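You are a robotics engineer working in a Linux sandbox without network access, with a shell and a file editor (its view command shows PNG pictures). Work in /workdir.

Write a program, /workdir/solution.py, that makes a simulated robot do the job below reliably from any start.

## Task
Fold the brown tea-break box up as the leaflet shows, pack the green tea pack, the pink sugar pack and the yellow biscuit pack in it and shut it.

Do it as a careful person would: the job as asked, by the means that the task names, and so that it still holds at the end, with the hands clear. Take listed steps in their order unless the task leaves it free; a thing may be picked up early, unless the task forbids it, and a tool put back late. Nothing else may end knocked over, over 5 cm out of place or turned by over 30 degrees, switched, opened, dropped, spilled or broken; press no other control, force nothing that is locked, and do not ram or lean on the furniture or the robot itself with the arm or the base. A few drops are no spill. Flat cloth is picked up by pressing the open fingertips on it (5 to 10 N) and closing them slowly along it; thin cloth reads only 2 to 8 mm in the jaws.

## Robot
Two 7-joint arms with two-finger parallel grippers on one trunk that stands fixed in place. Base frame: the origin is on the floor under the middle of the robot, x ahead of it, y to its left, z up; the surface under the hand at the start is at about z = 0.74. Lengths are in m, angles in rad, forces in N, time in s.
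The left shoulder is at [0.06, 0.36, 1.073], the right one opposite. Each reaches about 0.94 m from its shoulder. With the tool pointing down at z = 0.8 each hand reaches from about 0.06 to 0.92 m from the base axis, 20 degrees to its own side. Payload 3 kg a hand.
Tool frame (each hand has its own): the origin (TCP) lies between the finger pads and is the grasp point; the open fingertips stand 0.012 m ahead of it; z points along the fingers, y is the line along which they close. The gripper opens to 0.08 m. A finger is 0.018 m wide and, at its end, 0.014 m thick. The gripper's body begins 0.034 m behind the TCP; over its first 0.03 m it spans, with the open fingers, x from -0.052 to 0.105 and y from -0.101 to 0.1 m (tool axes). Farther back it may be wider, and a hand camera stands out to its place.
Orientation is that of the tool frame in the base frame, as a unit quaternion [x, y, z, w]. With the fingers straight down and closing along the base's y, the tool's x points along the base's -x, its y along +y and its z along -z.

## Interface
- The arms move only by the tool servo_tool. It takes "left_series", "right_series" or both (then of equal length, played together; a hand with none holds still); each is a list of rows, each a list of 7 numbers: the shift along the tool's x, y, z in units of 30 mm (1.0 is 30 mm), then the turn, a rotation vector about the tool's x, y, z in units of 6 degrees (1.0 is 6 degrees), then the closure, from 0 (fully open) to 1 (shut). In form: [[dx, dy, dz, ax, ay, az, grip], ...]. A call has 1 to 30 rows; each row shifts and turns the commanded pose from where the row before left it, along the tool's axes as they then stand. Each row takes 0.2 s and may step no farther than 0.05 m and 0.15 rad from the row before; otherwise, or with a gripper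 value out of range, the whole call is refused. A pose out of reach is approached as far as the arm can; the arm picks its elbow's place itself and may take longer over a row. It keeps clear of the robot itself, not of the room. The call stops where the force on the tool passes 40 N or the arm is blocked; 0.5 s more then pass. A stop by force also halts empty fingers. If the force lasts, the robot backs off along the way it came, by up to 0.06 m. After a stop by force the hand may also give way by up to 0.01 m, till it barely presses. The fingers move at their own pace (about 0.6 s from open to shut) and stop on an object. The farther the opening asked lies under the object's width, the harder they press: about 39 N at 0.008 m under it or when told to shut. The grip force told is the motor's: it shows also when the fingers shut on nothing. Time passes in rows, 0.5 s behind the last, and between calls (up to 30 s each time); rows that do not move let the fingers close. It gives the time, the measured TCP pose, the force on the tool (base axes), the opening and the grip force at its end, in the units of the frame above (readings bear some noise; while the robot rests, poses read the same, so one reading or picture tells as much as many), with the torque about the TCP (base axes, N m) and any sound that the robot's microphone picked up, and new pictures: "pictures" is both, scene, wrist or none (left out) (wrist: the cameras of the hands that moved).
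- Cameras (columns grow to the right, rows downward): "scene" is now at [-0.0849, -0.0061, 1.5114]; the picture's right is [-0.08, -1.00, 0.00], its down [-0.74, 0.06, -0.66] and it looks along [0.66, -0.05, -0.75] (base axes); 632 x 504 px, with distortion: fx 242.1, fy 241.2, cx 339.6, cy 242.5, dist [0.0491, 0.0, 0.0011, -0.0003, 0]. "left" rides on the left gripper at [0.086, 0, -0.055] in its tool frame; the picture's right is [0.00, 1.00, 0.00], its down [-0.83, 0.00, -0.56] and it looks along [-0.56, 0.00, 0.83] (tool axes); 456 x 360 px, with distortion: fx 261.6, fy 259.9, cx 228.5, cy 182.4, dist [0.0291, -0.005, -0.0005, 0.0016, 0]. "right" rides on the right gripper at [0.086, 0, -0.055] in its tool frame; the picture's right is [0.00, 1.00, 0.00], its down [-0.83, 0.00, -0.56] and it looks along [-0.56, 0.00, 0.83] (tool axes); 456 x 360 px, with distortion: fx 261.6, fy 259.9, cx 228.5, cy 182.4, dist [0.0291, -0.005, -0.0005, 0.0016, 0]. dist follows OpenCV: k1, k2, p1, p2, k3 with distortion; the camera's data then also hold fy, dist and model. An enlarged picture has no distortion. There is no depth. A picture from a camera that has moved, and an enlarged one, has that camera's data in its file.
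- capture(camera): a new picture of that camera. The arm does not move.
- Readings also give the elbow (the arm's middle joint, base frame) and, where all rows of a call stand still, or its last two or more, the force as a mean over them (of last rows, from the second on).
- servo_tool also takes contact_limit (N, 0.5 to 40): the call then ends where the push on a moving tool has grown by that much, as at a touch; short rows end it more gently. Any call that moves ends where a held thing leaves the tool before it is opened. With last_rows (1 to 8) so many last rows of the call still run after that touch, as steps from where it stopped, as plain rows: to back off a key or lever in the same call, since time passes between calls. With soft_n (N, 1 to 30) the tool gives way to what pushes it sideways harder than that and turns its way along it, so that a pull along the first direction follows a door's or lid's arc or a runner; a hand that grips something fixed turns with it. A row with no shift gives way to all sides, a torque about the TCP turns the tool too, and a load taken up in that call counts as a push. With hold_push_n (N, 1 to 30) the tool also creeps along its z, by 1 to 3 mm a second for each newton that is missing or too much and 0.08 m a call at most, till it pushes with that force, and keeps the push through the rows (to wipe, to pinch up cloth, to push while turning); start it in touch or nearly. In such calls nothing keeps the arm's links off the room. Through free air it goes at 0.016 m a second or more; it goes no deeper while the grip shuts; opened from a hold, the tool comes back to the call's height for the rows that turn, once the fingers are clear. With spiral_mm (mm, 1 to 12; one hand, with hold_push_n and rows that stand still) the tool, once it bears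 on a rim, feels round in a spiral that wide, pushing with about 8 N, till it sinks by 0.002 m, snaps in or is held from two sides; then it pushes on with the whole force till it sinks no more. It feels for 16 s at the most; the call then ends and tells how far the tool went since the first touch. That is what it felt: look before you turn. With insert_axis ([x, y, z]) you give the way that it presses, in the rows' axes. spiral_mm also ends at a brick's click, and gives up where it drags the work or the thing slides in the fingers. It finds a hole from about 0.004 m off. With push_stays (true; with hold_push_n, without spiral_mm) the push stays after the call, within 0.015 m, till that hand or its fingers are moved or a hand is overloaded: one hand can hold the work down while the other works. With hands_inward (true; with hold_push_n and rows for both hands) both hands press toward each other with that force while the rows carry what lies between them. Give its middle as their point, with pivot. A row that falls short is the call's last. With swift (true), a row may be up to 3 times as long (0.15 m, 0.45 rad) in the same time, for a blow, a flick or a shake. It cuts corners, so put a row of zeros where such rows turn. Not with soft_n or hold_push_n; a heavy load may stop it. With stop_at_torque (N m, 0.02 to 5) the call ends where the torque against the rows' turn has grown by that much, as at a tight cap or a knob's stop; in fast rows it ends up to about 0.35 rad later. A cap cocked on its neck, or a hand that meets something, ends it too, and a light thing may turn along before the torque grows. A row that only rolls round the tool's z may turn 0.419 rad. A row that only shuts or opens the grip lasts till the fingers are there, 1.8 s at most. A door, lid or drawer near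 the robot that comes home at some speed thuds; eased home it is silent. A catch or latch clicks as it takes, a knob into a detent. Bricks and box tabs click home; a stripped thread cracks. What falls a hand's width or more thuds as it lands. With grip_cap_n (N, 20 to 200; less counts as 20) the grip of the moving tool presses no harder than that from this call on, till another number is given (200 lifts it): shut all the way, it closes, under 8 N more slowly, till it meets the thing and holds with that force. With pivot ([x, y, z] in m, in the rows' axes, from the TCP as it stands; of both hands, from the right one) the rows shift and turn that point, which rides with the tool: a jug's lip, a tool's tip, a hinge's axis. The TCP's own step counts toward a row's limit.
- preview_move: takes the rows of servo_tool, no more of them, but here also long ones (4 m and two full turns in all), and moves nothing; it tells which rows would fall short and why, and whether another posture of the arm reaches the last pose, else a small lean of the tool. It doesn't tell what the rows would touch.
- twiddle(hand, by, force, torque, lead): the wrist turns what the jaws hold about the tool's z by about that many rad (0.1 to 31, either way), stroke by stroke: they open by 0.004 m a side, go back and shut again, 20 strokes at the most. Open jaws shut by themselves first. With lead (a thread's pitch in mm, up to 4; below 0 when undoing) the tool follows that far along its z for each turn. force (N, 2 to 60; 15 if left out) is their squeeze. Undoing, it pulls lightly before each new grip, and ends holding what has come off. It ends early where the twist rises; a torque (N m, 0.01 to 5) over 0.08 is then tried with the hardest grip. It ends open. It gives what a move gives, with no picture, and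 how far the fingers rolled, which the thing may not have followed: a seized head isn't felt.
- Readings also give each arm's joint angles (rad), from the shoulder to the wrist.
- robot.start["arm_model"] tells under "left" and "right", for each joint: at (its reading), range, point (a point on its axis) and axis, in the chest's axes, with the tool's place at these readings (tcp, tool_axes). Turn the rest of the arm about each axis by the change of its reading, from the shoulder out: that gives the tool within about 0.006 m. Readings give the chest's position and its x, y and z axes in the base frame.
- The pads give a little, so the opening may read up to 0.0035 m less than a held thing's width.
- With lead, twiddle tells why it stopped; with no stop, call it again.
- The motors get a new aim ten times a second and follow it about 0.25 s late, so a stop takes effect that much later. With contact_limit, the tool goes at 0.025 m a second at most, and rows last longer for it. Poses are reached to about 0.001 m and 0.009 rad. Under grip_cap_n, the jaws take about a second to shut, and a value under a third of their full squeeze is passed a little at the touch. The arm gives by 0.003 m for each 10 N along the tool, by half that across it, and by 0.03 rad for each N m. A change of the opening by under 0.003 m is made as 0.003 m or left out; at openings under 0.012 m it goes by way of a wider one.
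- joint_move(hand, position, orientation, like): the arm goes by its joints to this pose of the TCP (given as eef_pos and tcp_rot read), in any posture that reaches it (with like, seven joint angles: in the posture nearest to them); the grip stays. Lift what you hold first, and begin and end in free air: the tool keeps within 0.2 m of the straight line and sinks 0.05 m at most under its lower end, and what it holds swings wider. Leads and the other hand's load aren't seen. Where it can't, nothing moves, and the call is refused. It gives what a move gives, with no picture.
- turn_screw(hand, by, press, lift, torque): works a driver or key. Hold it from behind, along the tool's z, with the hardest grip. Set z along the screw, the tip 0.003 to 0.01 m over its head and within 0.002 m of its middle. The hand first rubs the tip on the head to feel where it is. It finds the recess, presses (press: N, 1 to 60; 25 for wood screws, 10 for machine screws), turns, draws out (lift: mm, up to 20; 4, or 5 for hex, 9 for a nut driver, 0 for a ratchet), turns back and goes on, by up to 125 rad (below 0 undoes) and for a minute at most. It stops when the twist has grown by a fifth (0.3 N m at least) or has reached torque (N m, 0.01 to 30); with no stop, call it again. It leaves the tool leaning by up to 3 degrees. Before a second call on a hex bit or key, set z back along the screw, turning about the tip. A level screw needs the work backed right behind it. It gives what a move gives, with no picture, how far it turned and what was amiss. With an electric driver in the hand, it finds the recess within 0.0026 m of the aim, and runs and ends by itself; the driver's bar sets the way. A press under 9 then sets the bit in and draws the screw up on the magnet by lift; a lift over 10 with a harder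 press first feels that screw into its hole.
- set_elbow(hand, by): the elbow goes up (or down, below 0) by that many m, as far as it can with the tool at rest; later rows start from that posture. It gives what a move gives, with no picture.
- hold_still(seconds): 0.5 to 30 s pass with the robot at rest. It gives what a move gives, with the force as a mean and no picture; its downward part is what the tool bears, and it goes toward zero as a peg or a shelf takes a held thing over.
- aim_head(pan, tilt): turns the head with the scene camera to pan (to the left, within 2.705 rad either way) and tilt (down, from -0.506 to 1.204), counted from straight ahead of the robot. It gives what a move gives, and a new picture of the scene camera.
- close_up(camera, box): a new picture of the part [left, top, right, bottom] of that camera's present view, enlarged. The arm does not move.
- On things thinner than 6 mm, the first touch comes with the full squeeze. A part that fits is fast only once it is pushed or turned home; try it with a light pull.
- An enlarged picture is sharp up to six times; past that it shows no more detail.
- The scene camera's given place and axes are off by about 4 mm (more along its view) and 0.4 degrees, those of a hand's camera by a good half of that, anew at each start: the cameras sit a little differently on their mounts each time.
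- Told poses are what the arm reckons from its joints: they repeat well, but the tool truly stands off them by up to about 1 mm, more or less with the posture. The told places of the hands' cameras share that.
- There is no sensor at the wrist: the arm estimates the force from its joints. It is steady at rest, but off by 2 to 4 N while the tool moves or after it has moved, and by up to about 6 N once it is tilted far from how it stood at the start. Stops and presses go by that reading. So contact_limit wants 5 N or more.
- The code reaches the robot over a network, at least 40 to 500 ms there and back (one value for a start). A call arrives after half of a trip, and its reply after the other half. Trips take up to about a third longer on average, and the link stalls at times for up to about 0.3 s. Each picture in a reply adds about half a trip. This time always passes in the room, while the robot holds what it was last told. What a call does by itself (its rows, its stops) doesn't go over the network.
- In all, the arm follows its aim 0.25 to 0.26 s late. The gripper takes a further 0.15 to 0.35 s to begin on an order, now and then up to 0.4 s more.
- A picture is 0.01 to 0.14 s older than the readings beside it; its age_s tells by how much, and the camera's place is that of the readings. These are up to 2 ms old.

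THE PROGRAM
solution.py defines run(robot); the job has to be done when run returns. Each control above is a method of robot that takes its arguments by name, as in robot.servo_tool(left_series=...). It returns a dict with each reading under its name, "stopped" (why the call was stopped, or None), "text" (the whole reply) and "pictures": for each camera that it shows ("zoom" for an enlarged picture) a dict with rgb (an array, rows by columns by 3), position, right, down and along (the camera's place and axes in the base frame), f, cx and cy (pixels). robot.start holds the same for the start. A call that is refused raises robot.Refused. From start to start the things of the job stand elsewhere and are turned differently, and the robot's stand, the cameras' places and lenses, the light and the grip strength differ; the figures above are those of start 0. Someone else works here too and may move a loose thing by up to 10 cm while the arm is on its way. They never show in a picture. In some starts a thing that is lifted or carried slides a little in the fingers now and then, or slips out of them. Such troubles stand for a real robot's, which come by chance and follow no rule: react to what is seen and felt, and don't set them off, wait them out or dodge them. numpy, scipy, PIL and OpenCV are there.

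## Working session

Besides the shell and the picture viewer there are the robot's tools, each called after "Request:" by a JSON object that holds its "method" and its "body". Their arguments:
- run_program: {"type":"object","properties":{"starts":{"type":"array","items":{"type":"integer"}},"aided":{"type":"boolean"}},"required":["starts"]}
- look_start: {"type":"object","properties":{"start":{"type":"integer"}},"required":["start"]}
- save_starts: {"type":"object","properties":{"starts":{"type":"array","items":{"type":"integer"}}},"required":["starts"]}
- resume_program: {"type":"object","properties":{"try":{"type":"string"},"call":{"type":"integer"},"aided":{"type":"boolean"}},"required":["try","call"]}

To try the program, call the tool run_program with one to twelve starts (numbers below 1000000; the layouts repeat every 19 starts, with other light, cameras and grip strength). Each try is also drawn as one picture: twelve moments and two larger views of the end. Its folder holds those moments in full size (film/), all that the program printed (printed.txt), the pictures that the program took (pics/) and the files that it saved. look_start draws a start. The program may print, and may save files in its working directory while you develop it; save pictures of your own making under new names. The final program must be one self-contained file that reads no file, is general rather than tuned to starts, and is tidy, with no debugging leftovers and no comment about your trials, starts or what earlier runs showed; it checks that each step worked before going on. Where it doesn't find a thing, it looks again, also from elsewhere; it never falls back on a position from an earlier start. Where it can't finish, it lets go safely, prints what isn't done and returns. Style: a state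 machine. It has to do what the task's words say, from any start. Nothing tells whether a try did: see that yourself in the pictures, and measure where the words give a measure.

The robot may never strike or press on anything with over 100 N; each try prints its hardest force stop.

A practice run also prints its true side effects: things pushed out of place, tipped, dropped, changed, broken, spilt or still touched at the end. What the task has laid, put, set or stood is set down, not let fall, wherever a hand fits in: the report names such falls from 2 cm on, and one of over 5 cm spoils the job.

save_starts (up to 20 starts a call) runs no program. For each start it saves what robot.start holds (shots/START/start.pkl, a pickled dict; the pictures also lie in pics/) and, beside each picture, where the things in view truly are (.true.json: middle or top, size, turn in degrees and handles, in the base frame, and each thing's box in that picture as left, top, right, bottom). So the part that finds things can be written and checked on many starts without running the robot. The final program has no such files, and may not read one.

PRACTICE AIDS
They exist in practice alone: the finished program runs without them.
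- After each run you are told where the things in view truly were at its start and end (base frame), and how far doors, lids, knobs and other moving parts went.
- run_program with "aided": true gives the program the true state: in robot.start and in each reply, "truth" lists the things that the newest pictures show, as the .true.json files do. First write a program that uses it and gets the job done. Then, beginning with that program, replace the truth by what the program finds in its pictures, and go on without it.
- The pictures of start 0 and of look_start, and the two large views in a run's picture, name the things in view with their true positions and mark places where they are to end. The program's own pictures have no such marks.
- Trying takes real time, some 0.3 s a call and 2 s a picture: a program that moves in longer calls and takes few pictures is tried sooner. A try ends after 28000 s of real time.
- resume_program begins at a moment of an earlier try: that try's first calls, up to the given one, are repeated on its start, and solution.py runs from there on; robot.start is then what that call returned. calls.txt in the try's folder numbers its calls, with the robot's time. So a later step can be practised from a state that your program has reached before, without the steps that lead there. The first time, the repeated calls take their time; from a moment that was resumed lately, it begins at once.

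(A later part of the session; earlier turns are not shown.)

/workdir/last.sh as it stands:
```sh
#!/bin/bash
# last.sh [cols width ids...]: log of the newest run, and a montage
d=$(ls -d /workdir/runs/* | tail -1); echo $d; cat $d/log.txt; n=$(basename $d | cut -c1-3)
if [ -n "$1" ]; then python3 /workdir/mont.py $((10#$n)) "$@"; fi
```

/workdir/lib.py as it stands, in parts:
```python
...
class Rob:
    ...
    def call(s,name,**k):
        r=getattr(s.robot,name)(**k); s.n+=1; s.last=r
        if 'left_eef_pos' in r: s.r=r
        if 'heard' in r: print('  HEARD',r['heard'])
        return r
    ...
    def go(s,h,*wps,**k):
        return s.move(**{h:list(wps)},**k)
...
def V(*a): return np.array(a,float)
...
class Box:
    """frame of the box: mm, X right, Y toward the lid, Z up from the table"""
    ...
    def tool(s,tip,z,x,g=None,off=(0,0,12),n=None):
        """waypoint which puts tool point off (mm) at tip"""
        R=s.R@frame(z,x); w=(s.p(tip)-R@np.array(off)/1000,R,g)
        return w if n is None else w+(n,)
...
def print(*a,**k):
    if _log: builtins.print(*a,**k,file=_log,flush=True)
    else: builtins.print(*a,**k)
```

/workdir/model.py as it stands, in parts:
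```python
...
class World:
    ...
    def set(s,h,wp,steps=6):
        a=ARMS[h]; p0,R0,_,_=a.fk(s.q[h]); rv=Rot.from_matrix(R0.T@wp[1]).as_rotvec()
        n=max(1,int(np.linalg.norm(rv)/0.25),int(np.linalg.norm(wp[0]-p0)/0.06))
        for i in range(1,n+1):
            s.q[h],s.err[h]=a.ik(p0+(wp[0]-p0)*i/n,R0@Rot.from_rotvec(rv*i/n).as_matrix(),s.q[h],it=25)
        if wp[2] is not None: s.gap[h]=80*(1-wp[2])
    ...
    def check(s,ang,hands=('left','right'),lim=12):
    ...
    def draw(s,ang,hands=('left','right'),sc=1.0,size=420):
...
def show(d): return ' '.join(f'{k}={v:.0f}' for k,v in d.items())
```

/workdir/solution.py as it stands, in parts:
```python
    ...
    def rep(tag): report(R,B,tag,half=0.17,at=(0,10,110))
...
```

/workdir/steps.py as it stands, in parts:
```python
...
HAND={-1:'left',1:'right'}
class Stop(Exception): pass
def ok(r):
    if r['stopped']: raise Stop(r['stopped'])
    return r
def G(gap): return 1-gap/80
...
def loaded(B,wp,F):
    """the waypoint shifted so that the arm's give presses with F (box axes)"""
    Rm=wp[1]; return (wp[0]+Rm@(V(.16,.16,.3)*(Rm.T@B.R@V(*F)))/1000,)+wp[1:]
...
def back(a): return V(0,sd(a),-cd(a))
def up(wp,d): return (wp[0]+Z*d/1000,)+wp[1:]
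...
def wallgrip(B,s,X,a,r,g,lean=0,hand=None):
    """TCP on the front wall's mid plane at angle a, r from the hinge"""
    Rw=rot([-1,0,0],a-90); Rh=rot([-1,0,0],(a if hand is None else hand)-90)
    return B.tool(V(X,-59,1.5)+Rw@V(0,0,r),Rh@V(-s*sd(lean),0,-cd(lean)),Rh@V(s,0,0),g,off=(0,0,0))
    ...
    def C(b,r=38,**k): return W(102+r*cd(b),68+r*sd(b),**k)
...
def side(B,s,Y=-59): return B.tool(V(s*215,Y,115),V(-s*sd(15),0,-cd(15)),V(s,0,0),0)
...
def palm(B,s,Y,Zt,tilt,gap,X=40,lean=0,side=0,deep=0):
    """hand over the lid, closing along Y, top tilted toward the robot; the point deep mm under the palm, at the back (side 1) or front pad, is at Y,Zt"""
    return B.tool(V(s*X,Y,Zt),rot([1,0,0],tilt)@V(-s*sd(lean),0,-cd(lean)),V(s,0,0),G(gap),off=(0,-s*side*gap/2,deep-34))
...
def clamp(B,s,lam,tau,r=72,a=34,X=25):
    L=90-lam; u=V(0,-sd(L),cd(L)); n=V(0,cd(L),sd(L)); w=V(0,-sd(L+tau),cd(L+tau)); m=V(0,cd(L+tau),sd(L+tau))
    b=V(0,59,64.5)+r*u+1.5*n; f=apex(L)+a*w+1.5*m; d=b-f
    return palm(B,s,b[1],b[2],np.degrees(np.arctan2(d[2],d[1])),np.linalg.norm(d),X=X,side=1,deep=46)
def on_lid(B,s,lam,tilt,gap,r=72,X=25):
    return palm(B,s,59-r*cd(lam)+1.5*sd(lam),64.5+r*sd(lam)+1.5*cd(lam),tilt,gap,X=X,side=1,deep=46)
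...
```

Request:
{"method": "resume_program", "body": {"try": "059_start1", "call": 239, "aided": true}}

```text
start 1: the program ran to its end; ended at 421 s after 36 calls; force stops 0; side effects: none; picture: runs/061_start1/film.png
truly, at the start (base frame, m): brown tea-break box middle [0.456, 0.022, 0.741], turned -88.0 degrees; green tea pack middle [0.764, 0.262, 0.749], turned 165.0 degrees; brown tea-break box inside top [0.46, 0.022, 0.743], turned -88.0 degrees; pink sugar pack middle [0.527, -0.311, 0.748], turned -104.0 degrees; yellow biscuit pack middle [0.62, -0.225, 0.749], turned 92.0 degrees; brown tea-break box right lid wing middle [0.639, -0.088, 0.741], turned to 0.0 degrees (shut 90.0, open 0.0); brown tea-break box right inner wall middle [0.462, -0.182, 0.741], turned to 0.0 degrees (shut 90.0, open 0.0); brown tea-break box right back ear middle [0.549, -0.102, 0.741], turned to 0.0 degrees (shut 90.0, open 0.0); brown tea-break box left back ear middle [0.541, 0.15, 0.741], turned to 0.0 degrees (shut 90.0, open 0.0); brown tea-break box right wall top middle [0.461, -0.148, 0.741], turned to 0.0 degrees (shut 90.0, open 0.0); brown tea-break box left lid wing middle [0.633, 0.142, 0.741], turned to 0.0 degrees (shut 90.0, open 0.0); brown tea-break box left outer wall middle [0.452, 0.157, 0.741], turned to -0.0 degrees (shut 90.0, open 0.0); brown tea-break box left wall top middle [0.451, 0.191, 0.741], turned to 0.0 degrees (shut 90.0, open 0.0); brown tea-break box back wall middle [0.547, 0.024, 0.741], turned to -0.0 degrees (shut 90.0, open 0.0); brown tea-break box right outer wall middle [0.46, -0.113, 0.741], turned to -0.0 degrees (shut 90.0, open 0.0); brown tea-break box left inner wall middle [0.45, 0.226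, 0.741], turned to 0.0 degrees (shut 90.0, open 0.0)
truly, at the end (base frame, m): brown tea-break box middle [0.323, 0.016, 0.8], turned -112.0 degrees; green tea pack middle [0.764, 0.262, 0.749], turned 165.0 degrees; brown tea-break box inside top [0.324, 0.015, 0.797], turned -112.0 degrees; pink sugar pack middle [0.527, -0.311, 0.748], turned -104.0 degrees; yellow biscuit pack middle [0.62, -0.225, 0.749], turned 92.0 degrees; brown tea-break box right lid wing middle [0.401, -0.118, 0.765], turned to 82.0 degrees (shut 90.0, open 0.0); brown tea-break box right wall top middle [0.345, -0.101, 0.802], turned to 81.6 degrees (shut 90.0, open 0.0); brown tea-break box tuck flap middle [0.486, -0.049, 0.769], turned to 96.3 degrees (shut 90.0, open 0.0); brown tea-break box left outer wall middle [0.391, 0.1, 0.801], turned to 89.6 degrees (shut 90.0, open 0.0); brown tea-break box right outer wall middle [0.314, -0.092, 0.801], turned to 89.6 degrees (shut 90.0, open 0.0); brown tea-break box right inner wall middle [0.318, -0.086, 0.801], turned to 97.7 degrees (shut 90.0, open 0.0); brown tea-break box left inner wall middle [0.389, 0.093, 0.801], turned to 98.0 degrees (shut 90.0, open 0.0); brown tea-break box left wall top middle [0.419, 0.085, 0.802], turned to 81.3 degrees (shut 90.0, open 0.0); brown tea-break box left back ear middle [0.389, 0.097, 0.768], turned to 89.5 degrees (shut 90.0, open 0.0); brown tea-break box front wall middle [0.351, 0.005, 0.86], turned to 90.7 degrees (shut 90.0, open 0.0); brown tea-break box lid middle [0.436, -0.029, 0.742], turned to -0.2 degrees (shut 90.0, open 0.0)
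truly, parts that move: brown tea-break box right lid wing turns from 90 (shut) to 0 (open) degrees: 0 at the start, 0 to 82.2 on the way, 82 at the end; brown tea-break box right inner wall turns from 90 (shut) to 0 (open) degrees: 0 at the start, 0 to 97.7 on the way, 97.7 at the end; brown tea-break box right back ear turns from 90 (shut) to 0 (open) degrees: 0 at the start, 0 to 0 on the way, 0 at the end; brown tea-break box left back ear turns from 90 (shut) to 0 (open) degrees: 0 at the start, 0 to 89.8 on the way, 89.5 at the end; brown tea-break box right wall top turns from 90 (shut) to 0 (open) degrees: 0 at the start, 0 to 81.7 on the way, 81.6 at the end; brown tea-break box left lid wing turns from 90 (shut) to 0 (open) degrees: 0 at the start, 0 to 82.5 on the way, 82.3 at the end; brown tea-break box left outer wall turns from 90 (shut) to 0 (open) degrees: -0 at the start, -0 to 89.6 on the way, 89.6 at the end; brown tea-break box left wall top turns from 90 (shut) to 0 (open) degrees: 0 at the start, 0 to 81.3 on the way, 81.3 at the end
```

```bash
cd /workdir && ./last.sh 4 400 | sed -E 's/ [lr](Be|Fe|I|O|T)=[0-9]+//g'; cat mont.py
```

```text
/workdir/runs/061_start1
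[8] flat: B=85 F=90 L=-27 Tuck=102 rLw=82 | box (1,2,1) 0 0 | l(-28.4,-57.1,36.3) F(-3,-5,17) g2.9 | r(57.6,90.2,139.6) F(1,-2,5) g79.9 e-0.29
[11] sprung: B=91 F=90 L=-6 Tuck=58 rLw=82 | box (1,2,2) 0 0 | l(-28.2,-57.1,35.5) F(-2,-3,14) g2.9 | r(57.1,21.6,228.2) F(-0,0,1) g79.9 e-0.31
[17] on tuck: B=91 F=90 L=-11 Tuck=102 lLw=82 rLw=82 | box (1,-68,32) 0 24 | l(-294.1,-115.3,165.6) F(0,-2,-1) g79.9 | r(26.2,43.5,164.7) F(-1,-0,-0) g56.9 e-0.25
[19] vee: B=91 F=90 L=-10 Tuck=108 lLw=82 rLw=82 | box (-0,-80,31) 0 31 | l(-294.1,-115.4,165.6) F(0,-2,-1) g79.9 | r(25.8,42.6,147.4) F(-0,1,2) g55.4 e-0.25
[21] 58: B=91 F=90 L=-6 Tuck=140 lLw=82 rLw=82 | box (-0,-126,35) 0 35 | l(-294.1,-115.4,165.6) F(-0,-2,-0) g79.9 | r(25.9,2.6,126.8) F(-0,-0,-0) g54.7 e-0.26
[23] 38: B=91 F=90 L=-6 Tuck=167 lLw=82 rLw=82 | box (-0,-163,40) 0 41 | l(-294.1,-115.4,165.6) F(-0,-1,0) g79.9 | r(25.8,-15.7,103.4) F(1,-1,2) g54.0 e-0.25
[25] 20: B=84 F=91 L=14 Tuck=172 lLw=82 rLw=82 | box (-2,-179,47) -1 52 | l(-294.0,-115.4,165.7) F(-1,-1,-0) g79.9 | r(26.1,-26.2,88.5) F(1,3,16) g55.4 e-0.19
[27] let go: B=89 F=91 Tuck=96 lLw=82 rLw=82 | box (-16,-207,60) -22 89 | l(-294.1,-115.4,165.6) F(-0,-2,-0) g79.9 | r(25.1,-42.0,84.3) F(0,-0,1) g70.6 e-0.25
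[29] 3: B=89 F=91 Tuck=96 lLw=82 rLw=82 | box (-16,-207,60) -22 89 | l(-294.1,-115.4,165.6) F(-0,-1,-0) g79.9 | r(25.4,-46.5,67.9) F(0,-1,2) g70.6 e-0.25
[31] -2: B=89 F=91 Tuck=96 lLw=82 rLw=82 | box (-16,-207,60) -22 89 | l(-294.1,-115.3,165.6) F(0,-1,-0) g79.9 | r(25.8,-47.4,61.7) F(1,-1,2) g70.6 e-0.25
[34] clear: F=91 Tuck=96 rLw=82 | box (-16,-207,60) -22 89 | l(-294.3,-115.3,165.5) F(-0,-1,-0) g79.9 | r(214.9,-60.3,164.9) F(-2,-2,1) g79.9 e-0.34
[36] later: F=91 Tuck=96 rLw=82 | box (-16,-207,60) -22 89 | l(-294.0,-115.3,165.6) F(-0,-1,-0) g79.9 | r(215.5,-60.3,165.3) F(-1,-2,1) g79.9 e-0.34
13 (1600, 1272)
#!/usr/bin/env python3
"""mont.py run [cols] [width] [ids...] -> /tmp/m.png"""
import sys, glob, os
from PIL import Image, ImageDraw
run=sys.argv[1]
d=sorted(glob.glob(f'/workdir/runs/{int(run):03d}_*'))[0]
cols=int(sys.argv[2]) if len(sys.argv)>2 else 3
w=int(sys.argv[3]) if len(sys.argv)>3 else 500
fs=[f for f in sorted(glob.glob(d+'/pics/*.png')) if not os.path.basename(f).startswith('000')]
if len(sys.argv)>4:
    sel=[]
    for a in sys.argv[4:]:
        if ':' in a:
            i,j=a.split(':'); sel+=fs[int(i) if i else None:int(j) if j else None]
        else: sel.append(fs[int(a)])
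    fs=sel
if not fs: print("no pictures"); sys.exit()
h=int(w*0.795); rows=(len(fs)+cols-1)//cols
W=Image.new('RGB',(cols*w,rows*h))
for i,f in enumerate(fs):
    im=Image.open(f).convert('RGB').resize((w,h),Image.LANCZOS)
    ImageDraw.Draw(im).text((3,3),os.path.basename(f)[:-4],fill=(255,255,0))
    W.paste(im,((i%cols)*w,(i//cols)*h))
W.save('/tmp/m.png'); print(len(fs),W.size)
```

View /tmp/m.png

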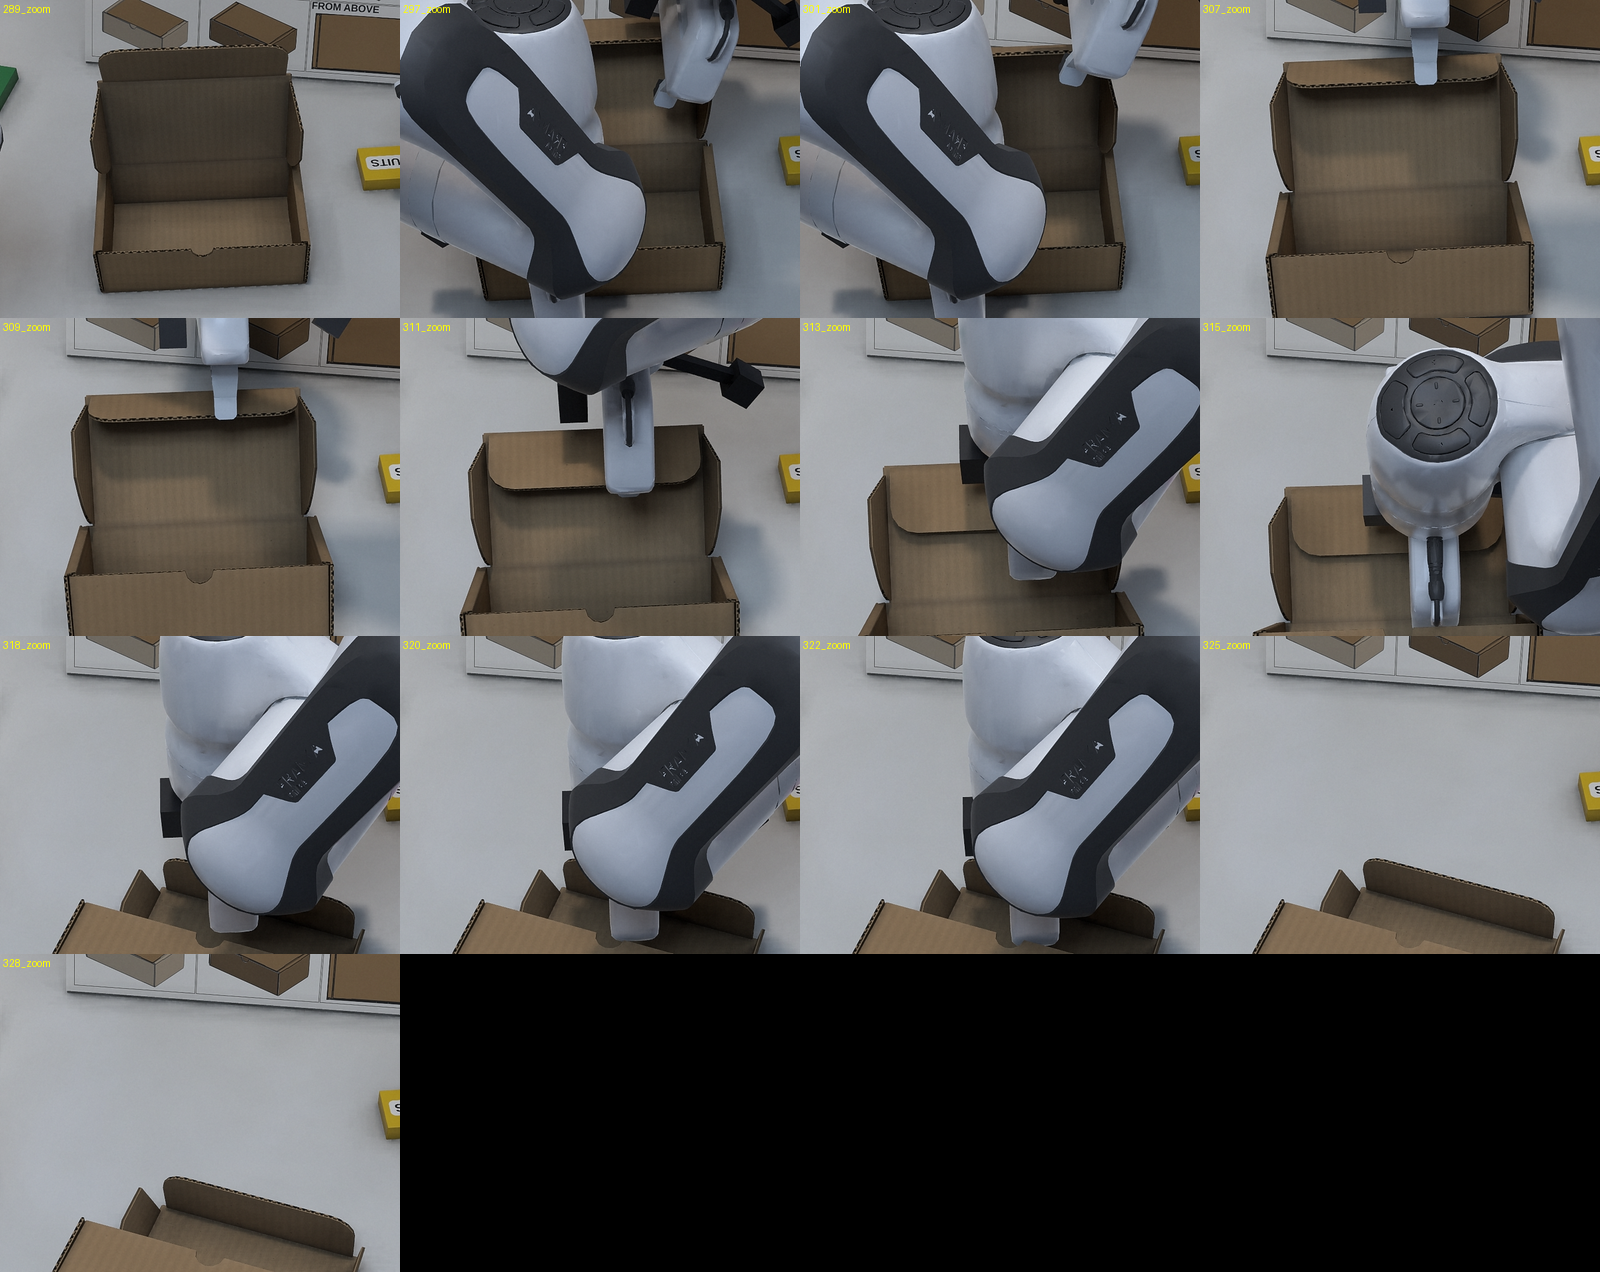

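```bash
cd /workdir
cat t.py; cat model.py
```

```text
from model import *
from steps import *
np.set_printoptions(precision=2)
ER=dict(F=90,B=90,rO=90,rT=90,rI=90,lO=90,lT=90,lI=90,rFe=90,lFe=90,rBe=90,lBe=90,lLw=83,rLw=83)
s=1;B=Box(.53,0,-90); W=World(B); h=HAND[s]
W.set(HAND[-s],wallgrip(B,-s,-s*30,90,46.5,1,lean=3)); W.set(h,side(B,s))
def c(wp,L,t): W.set(h,wp); print(L,t,show(W.check(dict(ER,L=L,Tuck=t))),W.q[h][4:7].round(2))
P=lambda *a,**k: up(palm(B,s,*a,X=72,lean=20,**k),6.5)
c(P(52,250,0,80),0,21);c(P(90,175,0,80),-24,112); c(P(10,208,0,80),5,65)
"""kinematics + rough clearance model (development only)"""
import numpy as np, pickle
from scipy.spatial.transform import Rotation as Rot
from lib import V, rot, frame, unit, sd, cd, Box, DOWN
_st=pickle.load(open('/workdir/shots/0/start.pkl','rb')); AM=_st['arm_model']; CH=np.array([0,0,1.073])
def rodr(a,t):
    K=np.array([[0,-a[2],a[1]],[a[2],0,-a[0]],[-a[1],a[0],0]]); return np.eye(3)+np.sin(t)*K+(1-np.cos(t))*K@K
class Arm:
    def __init__(s,h):
        m=AM[h]; s.h=h; s.ey=None; s.q0=np.array(m['at']); s.lim=np.array(m['range']); s.P=np.array(m['point'])+CH; s.A=np.array([unit(a) for a in m['axis']])
        s.tcp=np.array(m['tcp'])+CH; s.R0=Rot.from_matrix(np.array(m['tool_axes']).T).as_matrix()
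    def fk(s,q):
        R=np.eye(3); t=np.zeros(3); P=[];A=[]
        for i in range(7):
            P.append(R@s.P[i]+t); A.append(R@s.A[i])
            Ri=rodr(s.A[i],q[i]-s.q0[i]); t=t+R@(s.P[i]-Ri@s.P[i]); R=R@Ri
        return R@s.tcp+t, R@s.R0, np.array(P), np.array(A)
    def ik(s,p,R,q,it=60,null=0.05):
        q=q.copy(); mid=s.lim.mean(1); half=(s.lim[:,1]-s.lim[:,0])/2
        for k in range(it):
            p0,R0,P,A=s.fk(q); e=np.r_[p-p0,0.3*Rot.from_matrix(R@R0.T).as_rotvec()]
            J=np.vstack([np.cross(A,p0-P).T,0.3*A.T]); err=np.linalg.norm(e)
            if err<2e-4 and k>3: break
            Ji=J.T@np.linalg.inv(J@J.T+1e-4*np.eye(6))
            u=(q-mid)/half; g=-null*(u**7*4+0.3*(q-s.q0)/half)
            if s.ey is not None:
                Je=np.r_[np.cross(A[:3],P[3]-P[:3])[:,1],0,0,0,0]; g=-null*u**7*2+Je*(s.ey-P[3][1])*14
            dq=Ji@e+(np.eye(7)-Ji@J)@g*(k<it-8); dq*=min(1,0.3/max(1e-9,abs(dq).max()))
            q=np.clip(q+dq,s.lim[:,0]+0.02,s.lim[:,1]-0.02)
        return q,err
    def margin(s,q): return np.minimum(q-s.lim[:,0],s.lim[:,1]-q)
    def spheres(s,q):
        p,R,P,A=s.fk(q); out=[]
        def cap(a,b,r,n): out.extend([(*(a+(b-a)*t),r) for t in np.linspace(0,1,n)])
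        z=R[:,2]
        cap(p-z*0.135,p-z*0.235,0.047,4)
        cap(P[5]-A[5]*0.03,P[5]+A[5]*0.03,0.055,3); cap(P[5],p-z*0.207,0.05,3)
        sg=SIDE[s.h]
        cap(P[5]+A[5]*0.06*sg,P[5]+A[5]*0.085*sg,0.045,2)
        cap(P[5]+A[5]*0.085*sg,P[5]+A[5]*0.06*sg-A[4]*FORE[s.h]*0.16,0.035,5)
        cap(P[5]-A[4]*FORE[s.h]*0.19,P[5]-A[4]*FORE[s.h]*0.36,0.06,4)
        cap(P[3]-A[3]*0.05,P[3]+A[3]*0.05,0.065,3); cap(P[1],P[2],0.065,6)
        return np.array(out)
ARMS={h:Arm(h) for h in ('left','right')}
FORE={h:np.sign(a.A[4]@(a.P[5]-a.P[3])) for h,a in ARMS.items()}
SIDE={h:np.sign(a.A[5][1])*(1 if h=='right' else -1) for h,a in ARMS.items()}
def _box(x0,x1,y0,y1,z0,z1,st=5):
    ax=[np.linspace(a,b,max(2,int(abs(b-a)/st)+1)) for a,b in ((x0,x1),(y0,y1),(z0,z1))]
    G=np.stack(np.meshgrid(*ax,indexing='ij'),-1); m=np.ones(G.shape[:3],bool); m[1:-1,1:-1,1:-1]=False
    return G[m]
def _body():
    b=_box(-1,1,-101,101,-34,-104,6); b=np.vstack([b,_box(-1,1,-101,101,-34,-36,6)*[0.5,1,1]])
    b[:,0]*=np.interp(-b[:,2],[34,104],[19,26])
    c=_box(-12,12,-13,13,-14,14); c=c@rot([0,1,0],-34).T+[93,0,-62]
    st=np.vstack([_box(-5,5,-5,5,-5,5,10)+V(25,0,-85)+(V(85,0,-62)-V(25,0,-85))*t for t in np.linspace(0,1,10)])
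    return {'body':b,'cw':_box(-52,-30,-25,25,-48,-85),'cam':np.vstack([c,st])}
BODY=_body()
def hand_parts(gap):
    t=_box(-9,9,0,14,-7,12,3); f=_box(-10.5,10.5,0,1,-7,-34,3)
    f[:,1]=np.where(f[:,1]>0.5,np.interp(-f[:,2],[7,28],[14,26]),np.interp(-f[:,2],[7,28],[8,18]))
    def two(a): a=a+[0,gap/2,0]; return np.vstack([a,a*[1,-1,1]])
    return dict(BODY,tip=two(t),flare=two(f))
# ---- box panels: name -> (parent, hinge point, axis, polygon)
def _mir(p): return [(-x,y) for x,y in p]
EAR=[(100,61),(150,61),(153,65),(153,103),(130,117),(100,118.5)]
WING=[(92,124),(103,127),(115,135),(130,151),(145.5,171),(145.5,208),(92,227)]
PAN={'base':(None,None,None,[(-103.3,-59),(103.3,-59),(103.3,59),(-103.3,59)]),
 'F':('base',(0,-59),(-1,0),[(-100,-59),(-100,-120.5),(100,-120.5),(100,-59)]),
 'B':('base',(0,59),(1,0),[(-100,59),(100,59),(100,120.5),(-100,120.5)]),
 'L':('B',(0,122),(1,0),[(-92,122),(92,122),(92,236.5),(-92,236.5)]),
 'Tuck':('L',(0,236.5),(1,0),[(-88,236.5),(88,236.5),(88,275),(75,292.6),(-75,292.6),(-88,275)])}
for k,sg in (('r',1),('l',-1)):
    m=(lambda p:p) if sg>0 else _mir
    PAN[k+'O']=('base',(sg*103.3,0),(0,-sg),m([(103.3,-59.5),(166.3,-59.5),(166.3,59.5),(103.3,59.5)]))
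    PAN[k+'T']=(k+'O',(sg*166.3,0),(0,-sg),m([(166.3,-55.5),(173.1,-55.5),(173.1,55.5),(166.3,55.5)]))
    PAN[k+'I']=(k+'T',(sg*173.1,0),(0,-sg),m([(173.1,-55.5),(232.5,-52.5),(232.5,52.5),(173.1,55.5)]))
    PAN[k+'Be']=('B',(sg*100,0),(0,-sg),m(EAR)); PAN[k+'Fe']=('F',(sg*100,0),(0,-sg),m([(x,-y) for x,y in EAR]))
    PAN[k+'Lw']=('L',(sg*92,0),(0,-sg),m(WING))
def panel_frames(ang):
    Fr={}
    for n,(par,pt,ax,poly) in PAN.items():
        if par is None: Ri=rot([-1,0,0],ang.get('tilt',0)); Fr[n]=(Ri,V(0,59,1.5)-Ri@V(0,59,1.5)); continue
        R,t=Fr[par]; Ri=rot([*ax,0],ang.get(n,0)); P=V(*pt,1.5); Fr[n]=(R@Ri,t+R@(P-Ri@P))
    return Fr
def poly_dist(Q,poly):
    poly=np.array(poly,float); a=poly; b=np.roll(poly,-1,0); e=b-a
    d=Q[:,None,:2]-a; t=np.clip((d*e).sum(-1)/(e*e).sum(-1),0,1); dist=np.linalg.norm(d-t[...,None]*e,axis=-1).min(1)
    cr=e[:,0]*d[...,1]-e[:,1]*d[...,0]; inside=(cr>=0).all(1)|(cr<=0).all(1)
    return np.hypot(np.where(inside,0,dist),Q[:,2]-1.5)-1.5
class World:
    def __init__(s,B,q=None):
        s.B=B; s.q=q or {h:a.q0.copy() for h,a in ARMS.items()}; s.gap={'left':0,'right':0}; s.err={}
    def set(s,h,wp,steps=6):
        a=ARMS[h]; p0,R0,_,_=a.fk(s.q[h]); rv=Rot.from_matrix(R0.T@wp[1]).as_rotvec()
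        n=max(1,int(np.linalg.norm(rv)/0.25),int(np.linalg.norm(wp[0]-p0)/0.06))
        for i in range(1,n+1):
            s.q[h],s.err[h]=a.ik(p0+(wp[0]-p0)*i/n,R0@Rot.from_rotvec(rv*i/n).as_matrix(),s.q[h],it=25)
        if wp[2] is not None: s.gap[h]=80*(1-wp[2])
    def cloud(s,h):
        p,R,_,_=ARMS[h].fk(s.q[h]); out={}
        for k,P in hand_parts(s.gap[h]).items(): out[k]=np.c_[((p+P@R.T/1000)-s.B.o)@s.B.R*1000,np.zeros(len(P))]
        S=ARMS[h].spheres(s.q[h]); out['arm']=np.c_[(S[:,:3]-s.B.o)@s.B.R*1000,S[:,3]*1000]
        return out
    def check(s,ang,hands=('left','right'),lim=12):
        from scipy.spatial import cKDTree
        Fr=panel_frames(ang); C={h:s.cloud(h) for h in hands}; res={}
        for h in hands:
            for k,P in C[h].items():
                if k!='tip': res[f'{h[0]}.{k}-table']=(P[:,2]-P[:,3]).min()
                for n,(R,t) in Fr.items(): res[f'{h[0]}.{k}-{n}']=(poly_dist((P[:,:3]-t)@R,PAN[n][3])-P[:,3]).min()
        out={k:v for k,v in res.items() if v<(lim if '.tip' not in k else 3)}
        if len(hands)==2:
            best=(1e9,'')
            for k,P in C['left'].items():
                for j,Q in C['right'].items():
                    if k=='arm' or j=='arm': d=(np.linalg.norm(P[:,None,:3]-Q[None,:,:3],axis=-1)-P[:,None,3]-Q[None,:,3]).min()
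                    else: d=cKDTree(P[:,:3]).query(Q[:,:3])[0].min()
                    if k=='arm' and j=='arm': out['AA']=d
                    else: best=min(best,(d,f'LR.{k}-{j}'))
            if best[0]<30: out[best[1]]=best[0]
        for h in hands:
            m=ARMS[h].margin(s.q[h]); 
            if m.min()<0.25: out[f'{h[0]}.j{m.argmin()+1}']=np.degrees(m.min())
            S=ARMS[h].spheres(s.q[h]); wy=(S[:,1]-S[:,3]).min()+0.58
            if wy<0.08: out['wall']=wy*1000
            if s.err.get(h,0)>1e-3: out[f'{h[0]}.IKERR']=s.err[h]*1000
        return out
    def draw(s,ang,hands=('left','right'),sc=1.0,size=420):
        import cv2
        Fr=panel_frames(ang); ims=[]
        for ex,ey,c in (((1,0,0),(0,1,0),(0,40,0)),((1,0,0),(0,0,1),(0,0,150)),((0,1,0),(0,0,1),(0,40,150))):
            im=np.full((size,size,3),255,np.uint8); M=np.array([ex,np.negative(ey)],float)*sc*size/520
            f=lambda P:((P-c)@M.T+size/2).round().astype(np.int32)
            for h in hands:
                col=(220,60,60) if h=='right' else (60,60,220)
                for k,P in s.cloud(h).items():
                    for (u,v),r in zip(f(P[:,:3]),P[:,3]): cv2.circle(im,(int(u),int(v)),int(r*sc*size/520),col if k!='arm' else tuple(int(160+x/3) for x in col),1 if r else -1)
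            for n,(R,t) in Fr.items():
                P=np.c_[np.array(PAN[n][3]),np.full(len(PAN[n][3]),1.5)]@R.T+t; cv2.polylines(im,[f(P)],True,(120,70,0),1,cv2.LINE_AA)
            ims.append(im)
        return np.hstack(ims)
def show(d): return ' '.join(f'{k}={v:.0f}' for k,v in d.items())
```

```bash
cd /workdir && cat > t.py <<'E'
from model import *
from steps import *
import cv2
np.set_printoptions(precision=2)
ER=dict(F=90,B=90,rO=90,rT=90,rI=90,lO=90,lT=90,lI=90,rFe=90,lFe=90,rBe=90,lBe=90,lLw=83,rLw=83)
s=1;B=Box(.53,0,-90); h=HAND[s]
ims=[]
for X in (25,45,60):
  W=World(B);W.set(HAND[-s],wallgrip(B,-s,-s*30,90,46.5,1,lean=3)); W.set(h,side(B,s))
  def c(wp,L,t):
    W.set(h,wp); print(X,L,t,show(W.check(dict(ER,L=L,Tuck=t))),W.q[h][4:7].round(2))
    if X==45 and L in (2,22): ims.append(W.draw(dict(ER,L=L,Tuck=t)))
  F=lambda y,z,g,t=-38: palm(B,s,y,z,t,g,X=X,side=-1,deep=46)
  c(F(24,222,62),0,58)
  for lam in (88,78,68): c(clamp(B,s,lam,125,r=70,a=35,X=X),90-lam,125)
cv2.imwrite('/tmp/m.png',np.vstack(ims))
E
python3 t.py
```

```text
25 0 58 l.tip-F=-1 l.flare-F=6 AA=118 LR.arm-body=29 [ 0.16  1.73 -1.07]
25 2 125 l.body-Tuck=-1 l.tip-F=-1 l.flare-F=6 r.body-L=11 r.body-Tuck=11 r.tip-L=-0 r.tip-Tuck=0 AA=90 LR.arm-body=19 [ 0.15  1.61 -1.09]
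25 12 125 l.body-L=-1 l.body-Tuck=-1 l.tip-F=-1 l.flare-F=6 r.body-L=11 r.body-Tuck=11 r.tip-L=-0 r.tip-Tuck=0 AA=49 LR.arm-body=3 [ 0.11  1.34 -1.08]
25 22 125 l.body-L=-1 l.body-Tuck=-1 l.tip-F=-1 l.flare-F=6 r.body-L=11 r.body-Tuck=11 r.tip-L=-0 r.tip-Tuck=0 AA=17 LR.arm-body=-7 [ 0.07  1.08 -1.04]
45 0 58 l.tip-F=-1 l.flare-F=6 AA=125 [ 0.16  1.72 -1.1 ]
45 2 125 l.body-Tuck=-1 l.tip-F=-1 l.flare-F=6 r.body-L=11 r.body-Tuck=11 r.tip-L=-0 r.tip-Tuck=0 AA=94 [ 0.15  1.59 -1.12]
45 12 125 l.body-L=-1 l.body-Tuck=-1 l.tip-F=-1 l.flare-F=6 r.body-L=11 r.body-Tuck=11 r.tip-L=-0 r.tip-Tuck=0 AA=54 LR.arm-body=21 [ 0.12  1.32 -1.11]
45 22 125 l.body-L=-1 l.body-Tuck=-1 l.tip-F=-1 l.flare-F=6 r.body-L=11 r.body-Tuck=11 r.tip-L=-0 r.tip-Tuck=0 AA=23 LR.arm-body=12 [ 0.07  1.07 -1.08]
60 0 58 l.tip-F=-1 l.flare-F=6 AA=132 [ 0.16  1.71 -1.12]
60 2 125 l.body-Tuck=-1 l.tip-F=-1 l.flare-F=6 r.body-L=11 r.body-Tuck=11 r.tip-L=-0 r.tip-Tuck=0 AA=98 [ 0.15  1.58 -1.14]
60 12 125 l.body-L=-1 l.body-Tuck=-1 l.tip-F=-1 l.flare-F=6 r.body-L=11 r.body-Tuck=11 r.tip-L=-0 r.tip-Tuck=0 AA=59 [ 0.11  1.31 -1.13]
60 22 125 l.body-L=-1 l.body-Tuck=-1 l.tip-F=-1 l.flare-F=6 r.body-L=11 r.body-Tuck=11 r.tip-L=-0 r.tip-Tuck=0 AA=30 LR.arm-body=27 [ 0.07  1.06 -1.1 ]
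```

View /tmp/m.png

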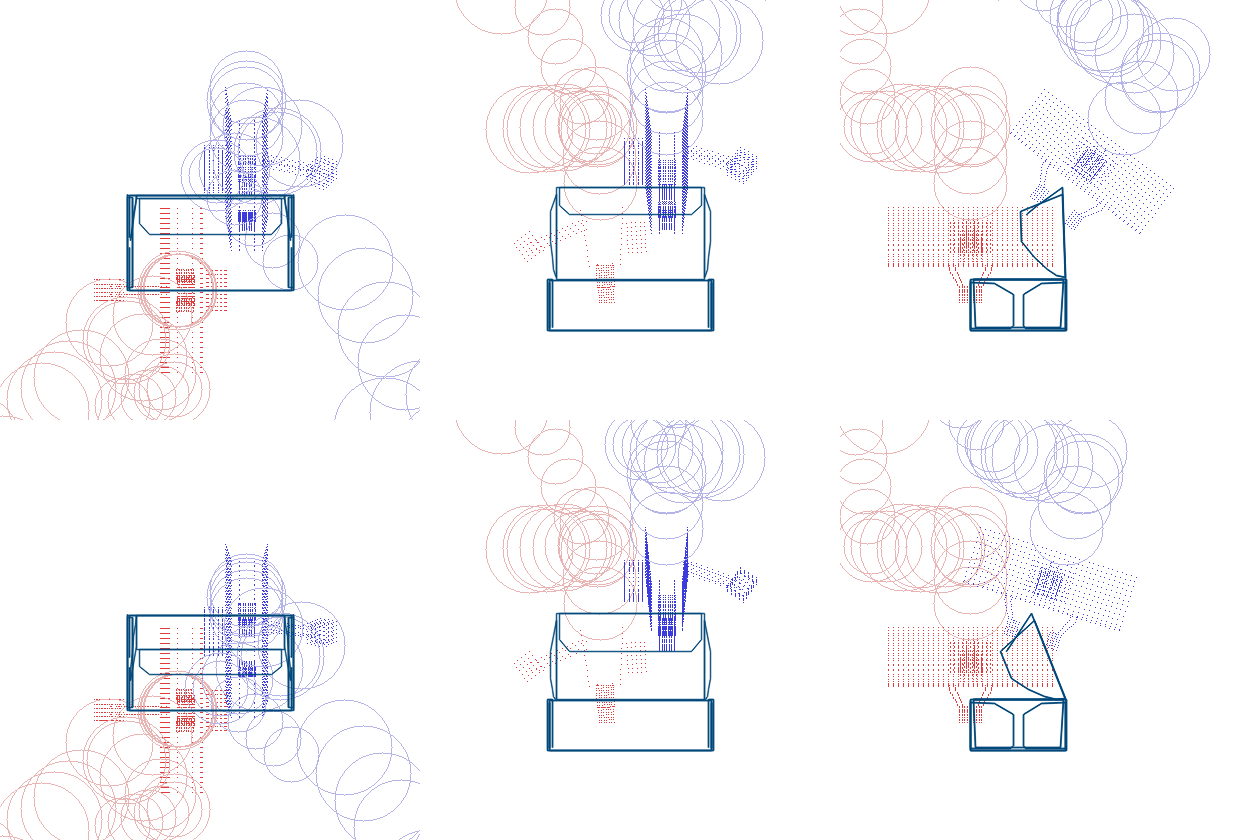

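```bash
cd /workdir && cat >> steps.py <<'E'
def rim(B,s,z,X=56,lean=15,gap=60,Y=-59):
    """two finger tips side by side over the front wall's top edge"""
    return B.tool(V(s*X,Y,z),back(-lean),V(0,-1,0),G(gap))
def pin_rim(R,B,s):
    h=HAND[s]
    ok(R.go(h,rim(B,s,125,X=150,Y=-110),rim(B,s,95,Y=-75),rim(B,s,76))); ok(R.go(h,rim(B,s,67),v=0.04)); ok(R.go(h,loaded(B,rim(B,s,63.3),(0,0,-20)),v=0.012))
def unpin_rim(R,B,s):
    h=HAND[s]
    ok(R.go(h,rim(B,s,68),v=0.02)); ok(R.go(h,rim(B,s,85,Y=-80),rim(B,s,115,X=260,Y=-110)))
VEE=dict(r=60,a=41)
def vee(R,B,s,rep,X=35,tau=120):
    h=HAND[s]; F=lambda y,z,g,t=-38: palm(B,s,y,z,t,g,X=X,side=-1,deep=46)
    ok(R.go(h,F(36,222,72))); ok(R.go(h,F(36,200,72),F(32,186,70),v=0.04)); rep('on tuck')
    ok(R.go(h,F(24,174,66),v=0.03)); rep('flat')
    ok(R.go(h,F(20,164,62),clamp(B,s,86,tau,X=X,**VEE)+(4,),v=0.03)); rep('vee')
    ok(R.go(h,clamp(B,s,80,tau,X=X,**VEE),v=0.03)); rep('80')
def shut(R,B,s,rep,X=35,tau=120):
    h=HAND[s]; C=lambda lam,d=0: up(clamp(B,s,lam,tau,X=X,**VEE),-d)
    ok(R.go(h,C(70),C(58),v=0.06,w=0.35)); rep('58')
    ok(R.go(h,C(48),C(38),v=0.06,w=0.35)); rep('38')
    ok(R.go(h,C(30),C(23),v=0.06,w=0.35)); rep('23')
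    L=lambda *a: on_lid(B,s,*a,r=VEE['r'],X=X)
    ok(R.go(h,*[L(22,t,g)+(1,) for t,g in ((18,60),(14,66),(10,72),(6,78),(2,80),(0,80),(0,80))])); rep('let go')
    ok(R.go(h,L(10,-4,80),L(3,-8,80),v=0.03)); rep('3')
    ok(R.go(h,L(-2,-8,80),v=0.01)); rep('-2')
    R.call('hold_still',seconds=8)
    ok(R.go(h,up(L(-2,-8,80),10),v=0.02)); rep('off')
    ok(R.go(h,up(L(-2,-8,80),90),up(side(B,s),50),v=0.15)); rep('clear')
E
cat > t.py <<'E'
from model import *
from steps import *
import cv2
np.set_printoptions(precision=2)
ER=dict(F=90,B=90,rO=90,rT=90,rI=90,lO=90,lT=90,lI=90,rFe=90,lFe=90,rBe=90,lBe=90,lLw=83,rLw=83)
s=1;B=Box(.53,0,-90); h=HAND[s]
ims=[]
for X in (35,):
  W=World(B);W.set(HAND[-s],side(B,-s));W.set(HAND[-s],rim(B,-s,125,X=150,Y=-110));W.set(HAND[-s],rim(B,-s,63)); W.set(h,side(B,s))
  def c(wp,L,t,d=0):
    W.set(h,wp); print(X,L,t,show(W.check(dict(ER,L=L,Tuck=t))),W.q[h][4:7].round(2),W.q['left'][4:7].round(2),round(80*(1-wp[2])),np.degrees(np.arctan2(wp[1][0,2],-wp[1][2,2])).round())
    if d: ims.append(W.draw(dict(ER,L=L,Tuck=t)))
  P=lambda *a,**k: up(palm(B,s,*a,X=72,lean=20,**k),6.5)
  c(P(52,250,0,80),0,21);c(P(90,175,0,80),-24,102); c(P(10,208,0,80),5,65)
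  F=lambda y,z,g,t=-38: palm(B,s,y,z,t,g,X=X,side=-1,deep=46)
  c(F(36,222,72),0,58); c(F(36,200,72),0,58,1)
  for lam in (86,80,70): c(clamp(B,s,lam,120,X=X,**VEE),90-lam,120,lam==80)
  W.set('left',rim(B,-s,115,X=260,Y=-110))
  for lam in (58,38,23): c(clamp(B,s,lam,120,X=X,**VEE),90-lam,120,lam==23)
  c(on_lid(B,s,22,0,80,r=60,X=X),68,105)
  c(on_lid(B,s,0,-8,80,r=60,X=X),90,90)
cv2.imwrite('/tmp/m.png',np.vstack(ims))
E
python3 t.py
```

```text
35 0 21 l.tip-F=-1 l.tip-lO=2 l.tip-lT=-1 l.tip-lI=-1 l.tip-lFe=-1 l.arm-Tuck=3 AA=82 [ 0.41  0.68 -1.41] [0.21 0.76 0.43] 80 -0.0
35 -24 102 l.tip-F=-1 l.tip-lO=2 l.tip-lT=-1 l.tip-lI=-1 l.tip-lFe=-1 r.body-L=4 r.body-Tuck=-1 r.body-rLw=12 AA=44 LR.body-body=22 [ 0.4   0.59 -1.46] [0.21 0.76 0.43] 80 -0.0
35 5 65 l.body-lLw=9 l.tip-F=-1 l.tip-lO=2 l.tip-lT=-1 l.tip-lI=-1 l.tip-lFe=-1 l.arm-Tuck=-30 r.tip-L=-1 r.tip-Tuck=-0 r.flare-L=10 r.flare-Tuck=10 AA=38 LR.body-tip=11 [ 0.48  0.54 -1.46] [0.21 0.76 0.43] 80 -0.0
35 0 58 l.tip-F=-1 l.tip-lO=2 l.tip-lT=-1 l.tip-lI=-1 l.tip-lFe=-1 l.arm-Tuck=-16 AA=82 LR.arm-body=25 [ 0.15  1.77 -1.08] [0.21 0.76 0.43] 72 -38.0
35 0 58 l.tip-F=-1 l.tip-lO=2 l.tip-lT=-1 l.tip-lI=-1 l.tip-lFe=-1 l.arm-Tuck=-16 AA=76 LR.arm-body=24 [ 0.14  1.73 -1.09] [0.21 0.76 0.43] 72 -38.0
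35 4 120 l.body-lLw=10 l.cw-Tuck=0 l.tip-F=-1 l.tip-lO=2 l.tip-lT=-1 l.tip-lI=-1 l.tip-lFe=-1 r.body-L=6 r.body-Tuck=6 r.tip-L=-0 r.tip-Tuck=0 AA=35 LR.body-tip=10 [ 0.15  1.61 -1.1 ] [0.21 0.76 0.43] 52 -39.0
35 10 120 l.body-Tuck=8 l.body-lLw=5 l.cw-Tuck=-1 l.tip-F=-1 l.tip-lO=2 l.tip-lT=-1 l.tip-lI=-1 l.tip-lFe=-1 l.arm-Tuck=11 r.body-L=6 r.body-Tuck=6 r.tip-L=-0 r.tip-Tuck=0 AA=18 LR.body-tip=3 [ 0.13  1.45 -1.1 ] [0.21 0.76 0.43] 52 -33.0
35 20 120 l.body-Tuck=2 l.body-lLw=1 l.cw-L=12 l.cw-Tuck=-1 l.cw-lLw=11 l.tip-F=-1 l.tip-lO=2 l.tip-lT=-1 l.tip-lI=-1 l.tip-lFe=-1 l.arm-L=4 l.arm-Tuck=4 r.body-L=6 r.body-Tuck=6 r.tip-L=-0 r.tip-Tuck=0 AA=5 LR.body-tip=1 [ 0.09  1.19 -1.08] [0.21 0.76 0.43] 52 -23.0
35 32 120 r.body-L=6 r.body-Tuck=6 r.tip-L=-0 r.tip-Tuck=0 AA=126 [ 0.02  0.88 -1.01] [0.1  0.75 0.17] 52 -11.0
35 52 120 r.body-L=6 r.body-Tuck=6 r.tip-L=0 r.tip-Tuck=0 AA=155 [-0.29  0.4  -0.7 ] [0.1  0.75 0.17] 52 9.0
35 67 120 r.body-L=6 r.body-Tuck=6 r.tip-F=2 r.tip-L=0 r.tip-Tuck=-0 AA=141 [-0.85  0.11 -0.1 ] [0.1  0.75 0.17] 52 24.0
35 68 105 r.tip-L=0 AA=139 [-0.16  0.53 -0.81] [0.1  0.75 0.17] 80 0.0
35 90 90 r.tip-L=-1 AA=129 [-0.07  0.66 -0.91] [0.1  0.75 0.17] 80 -8.0
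```

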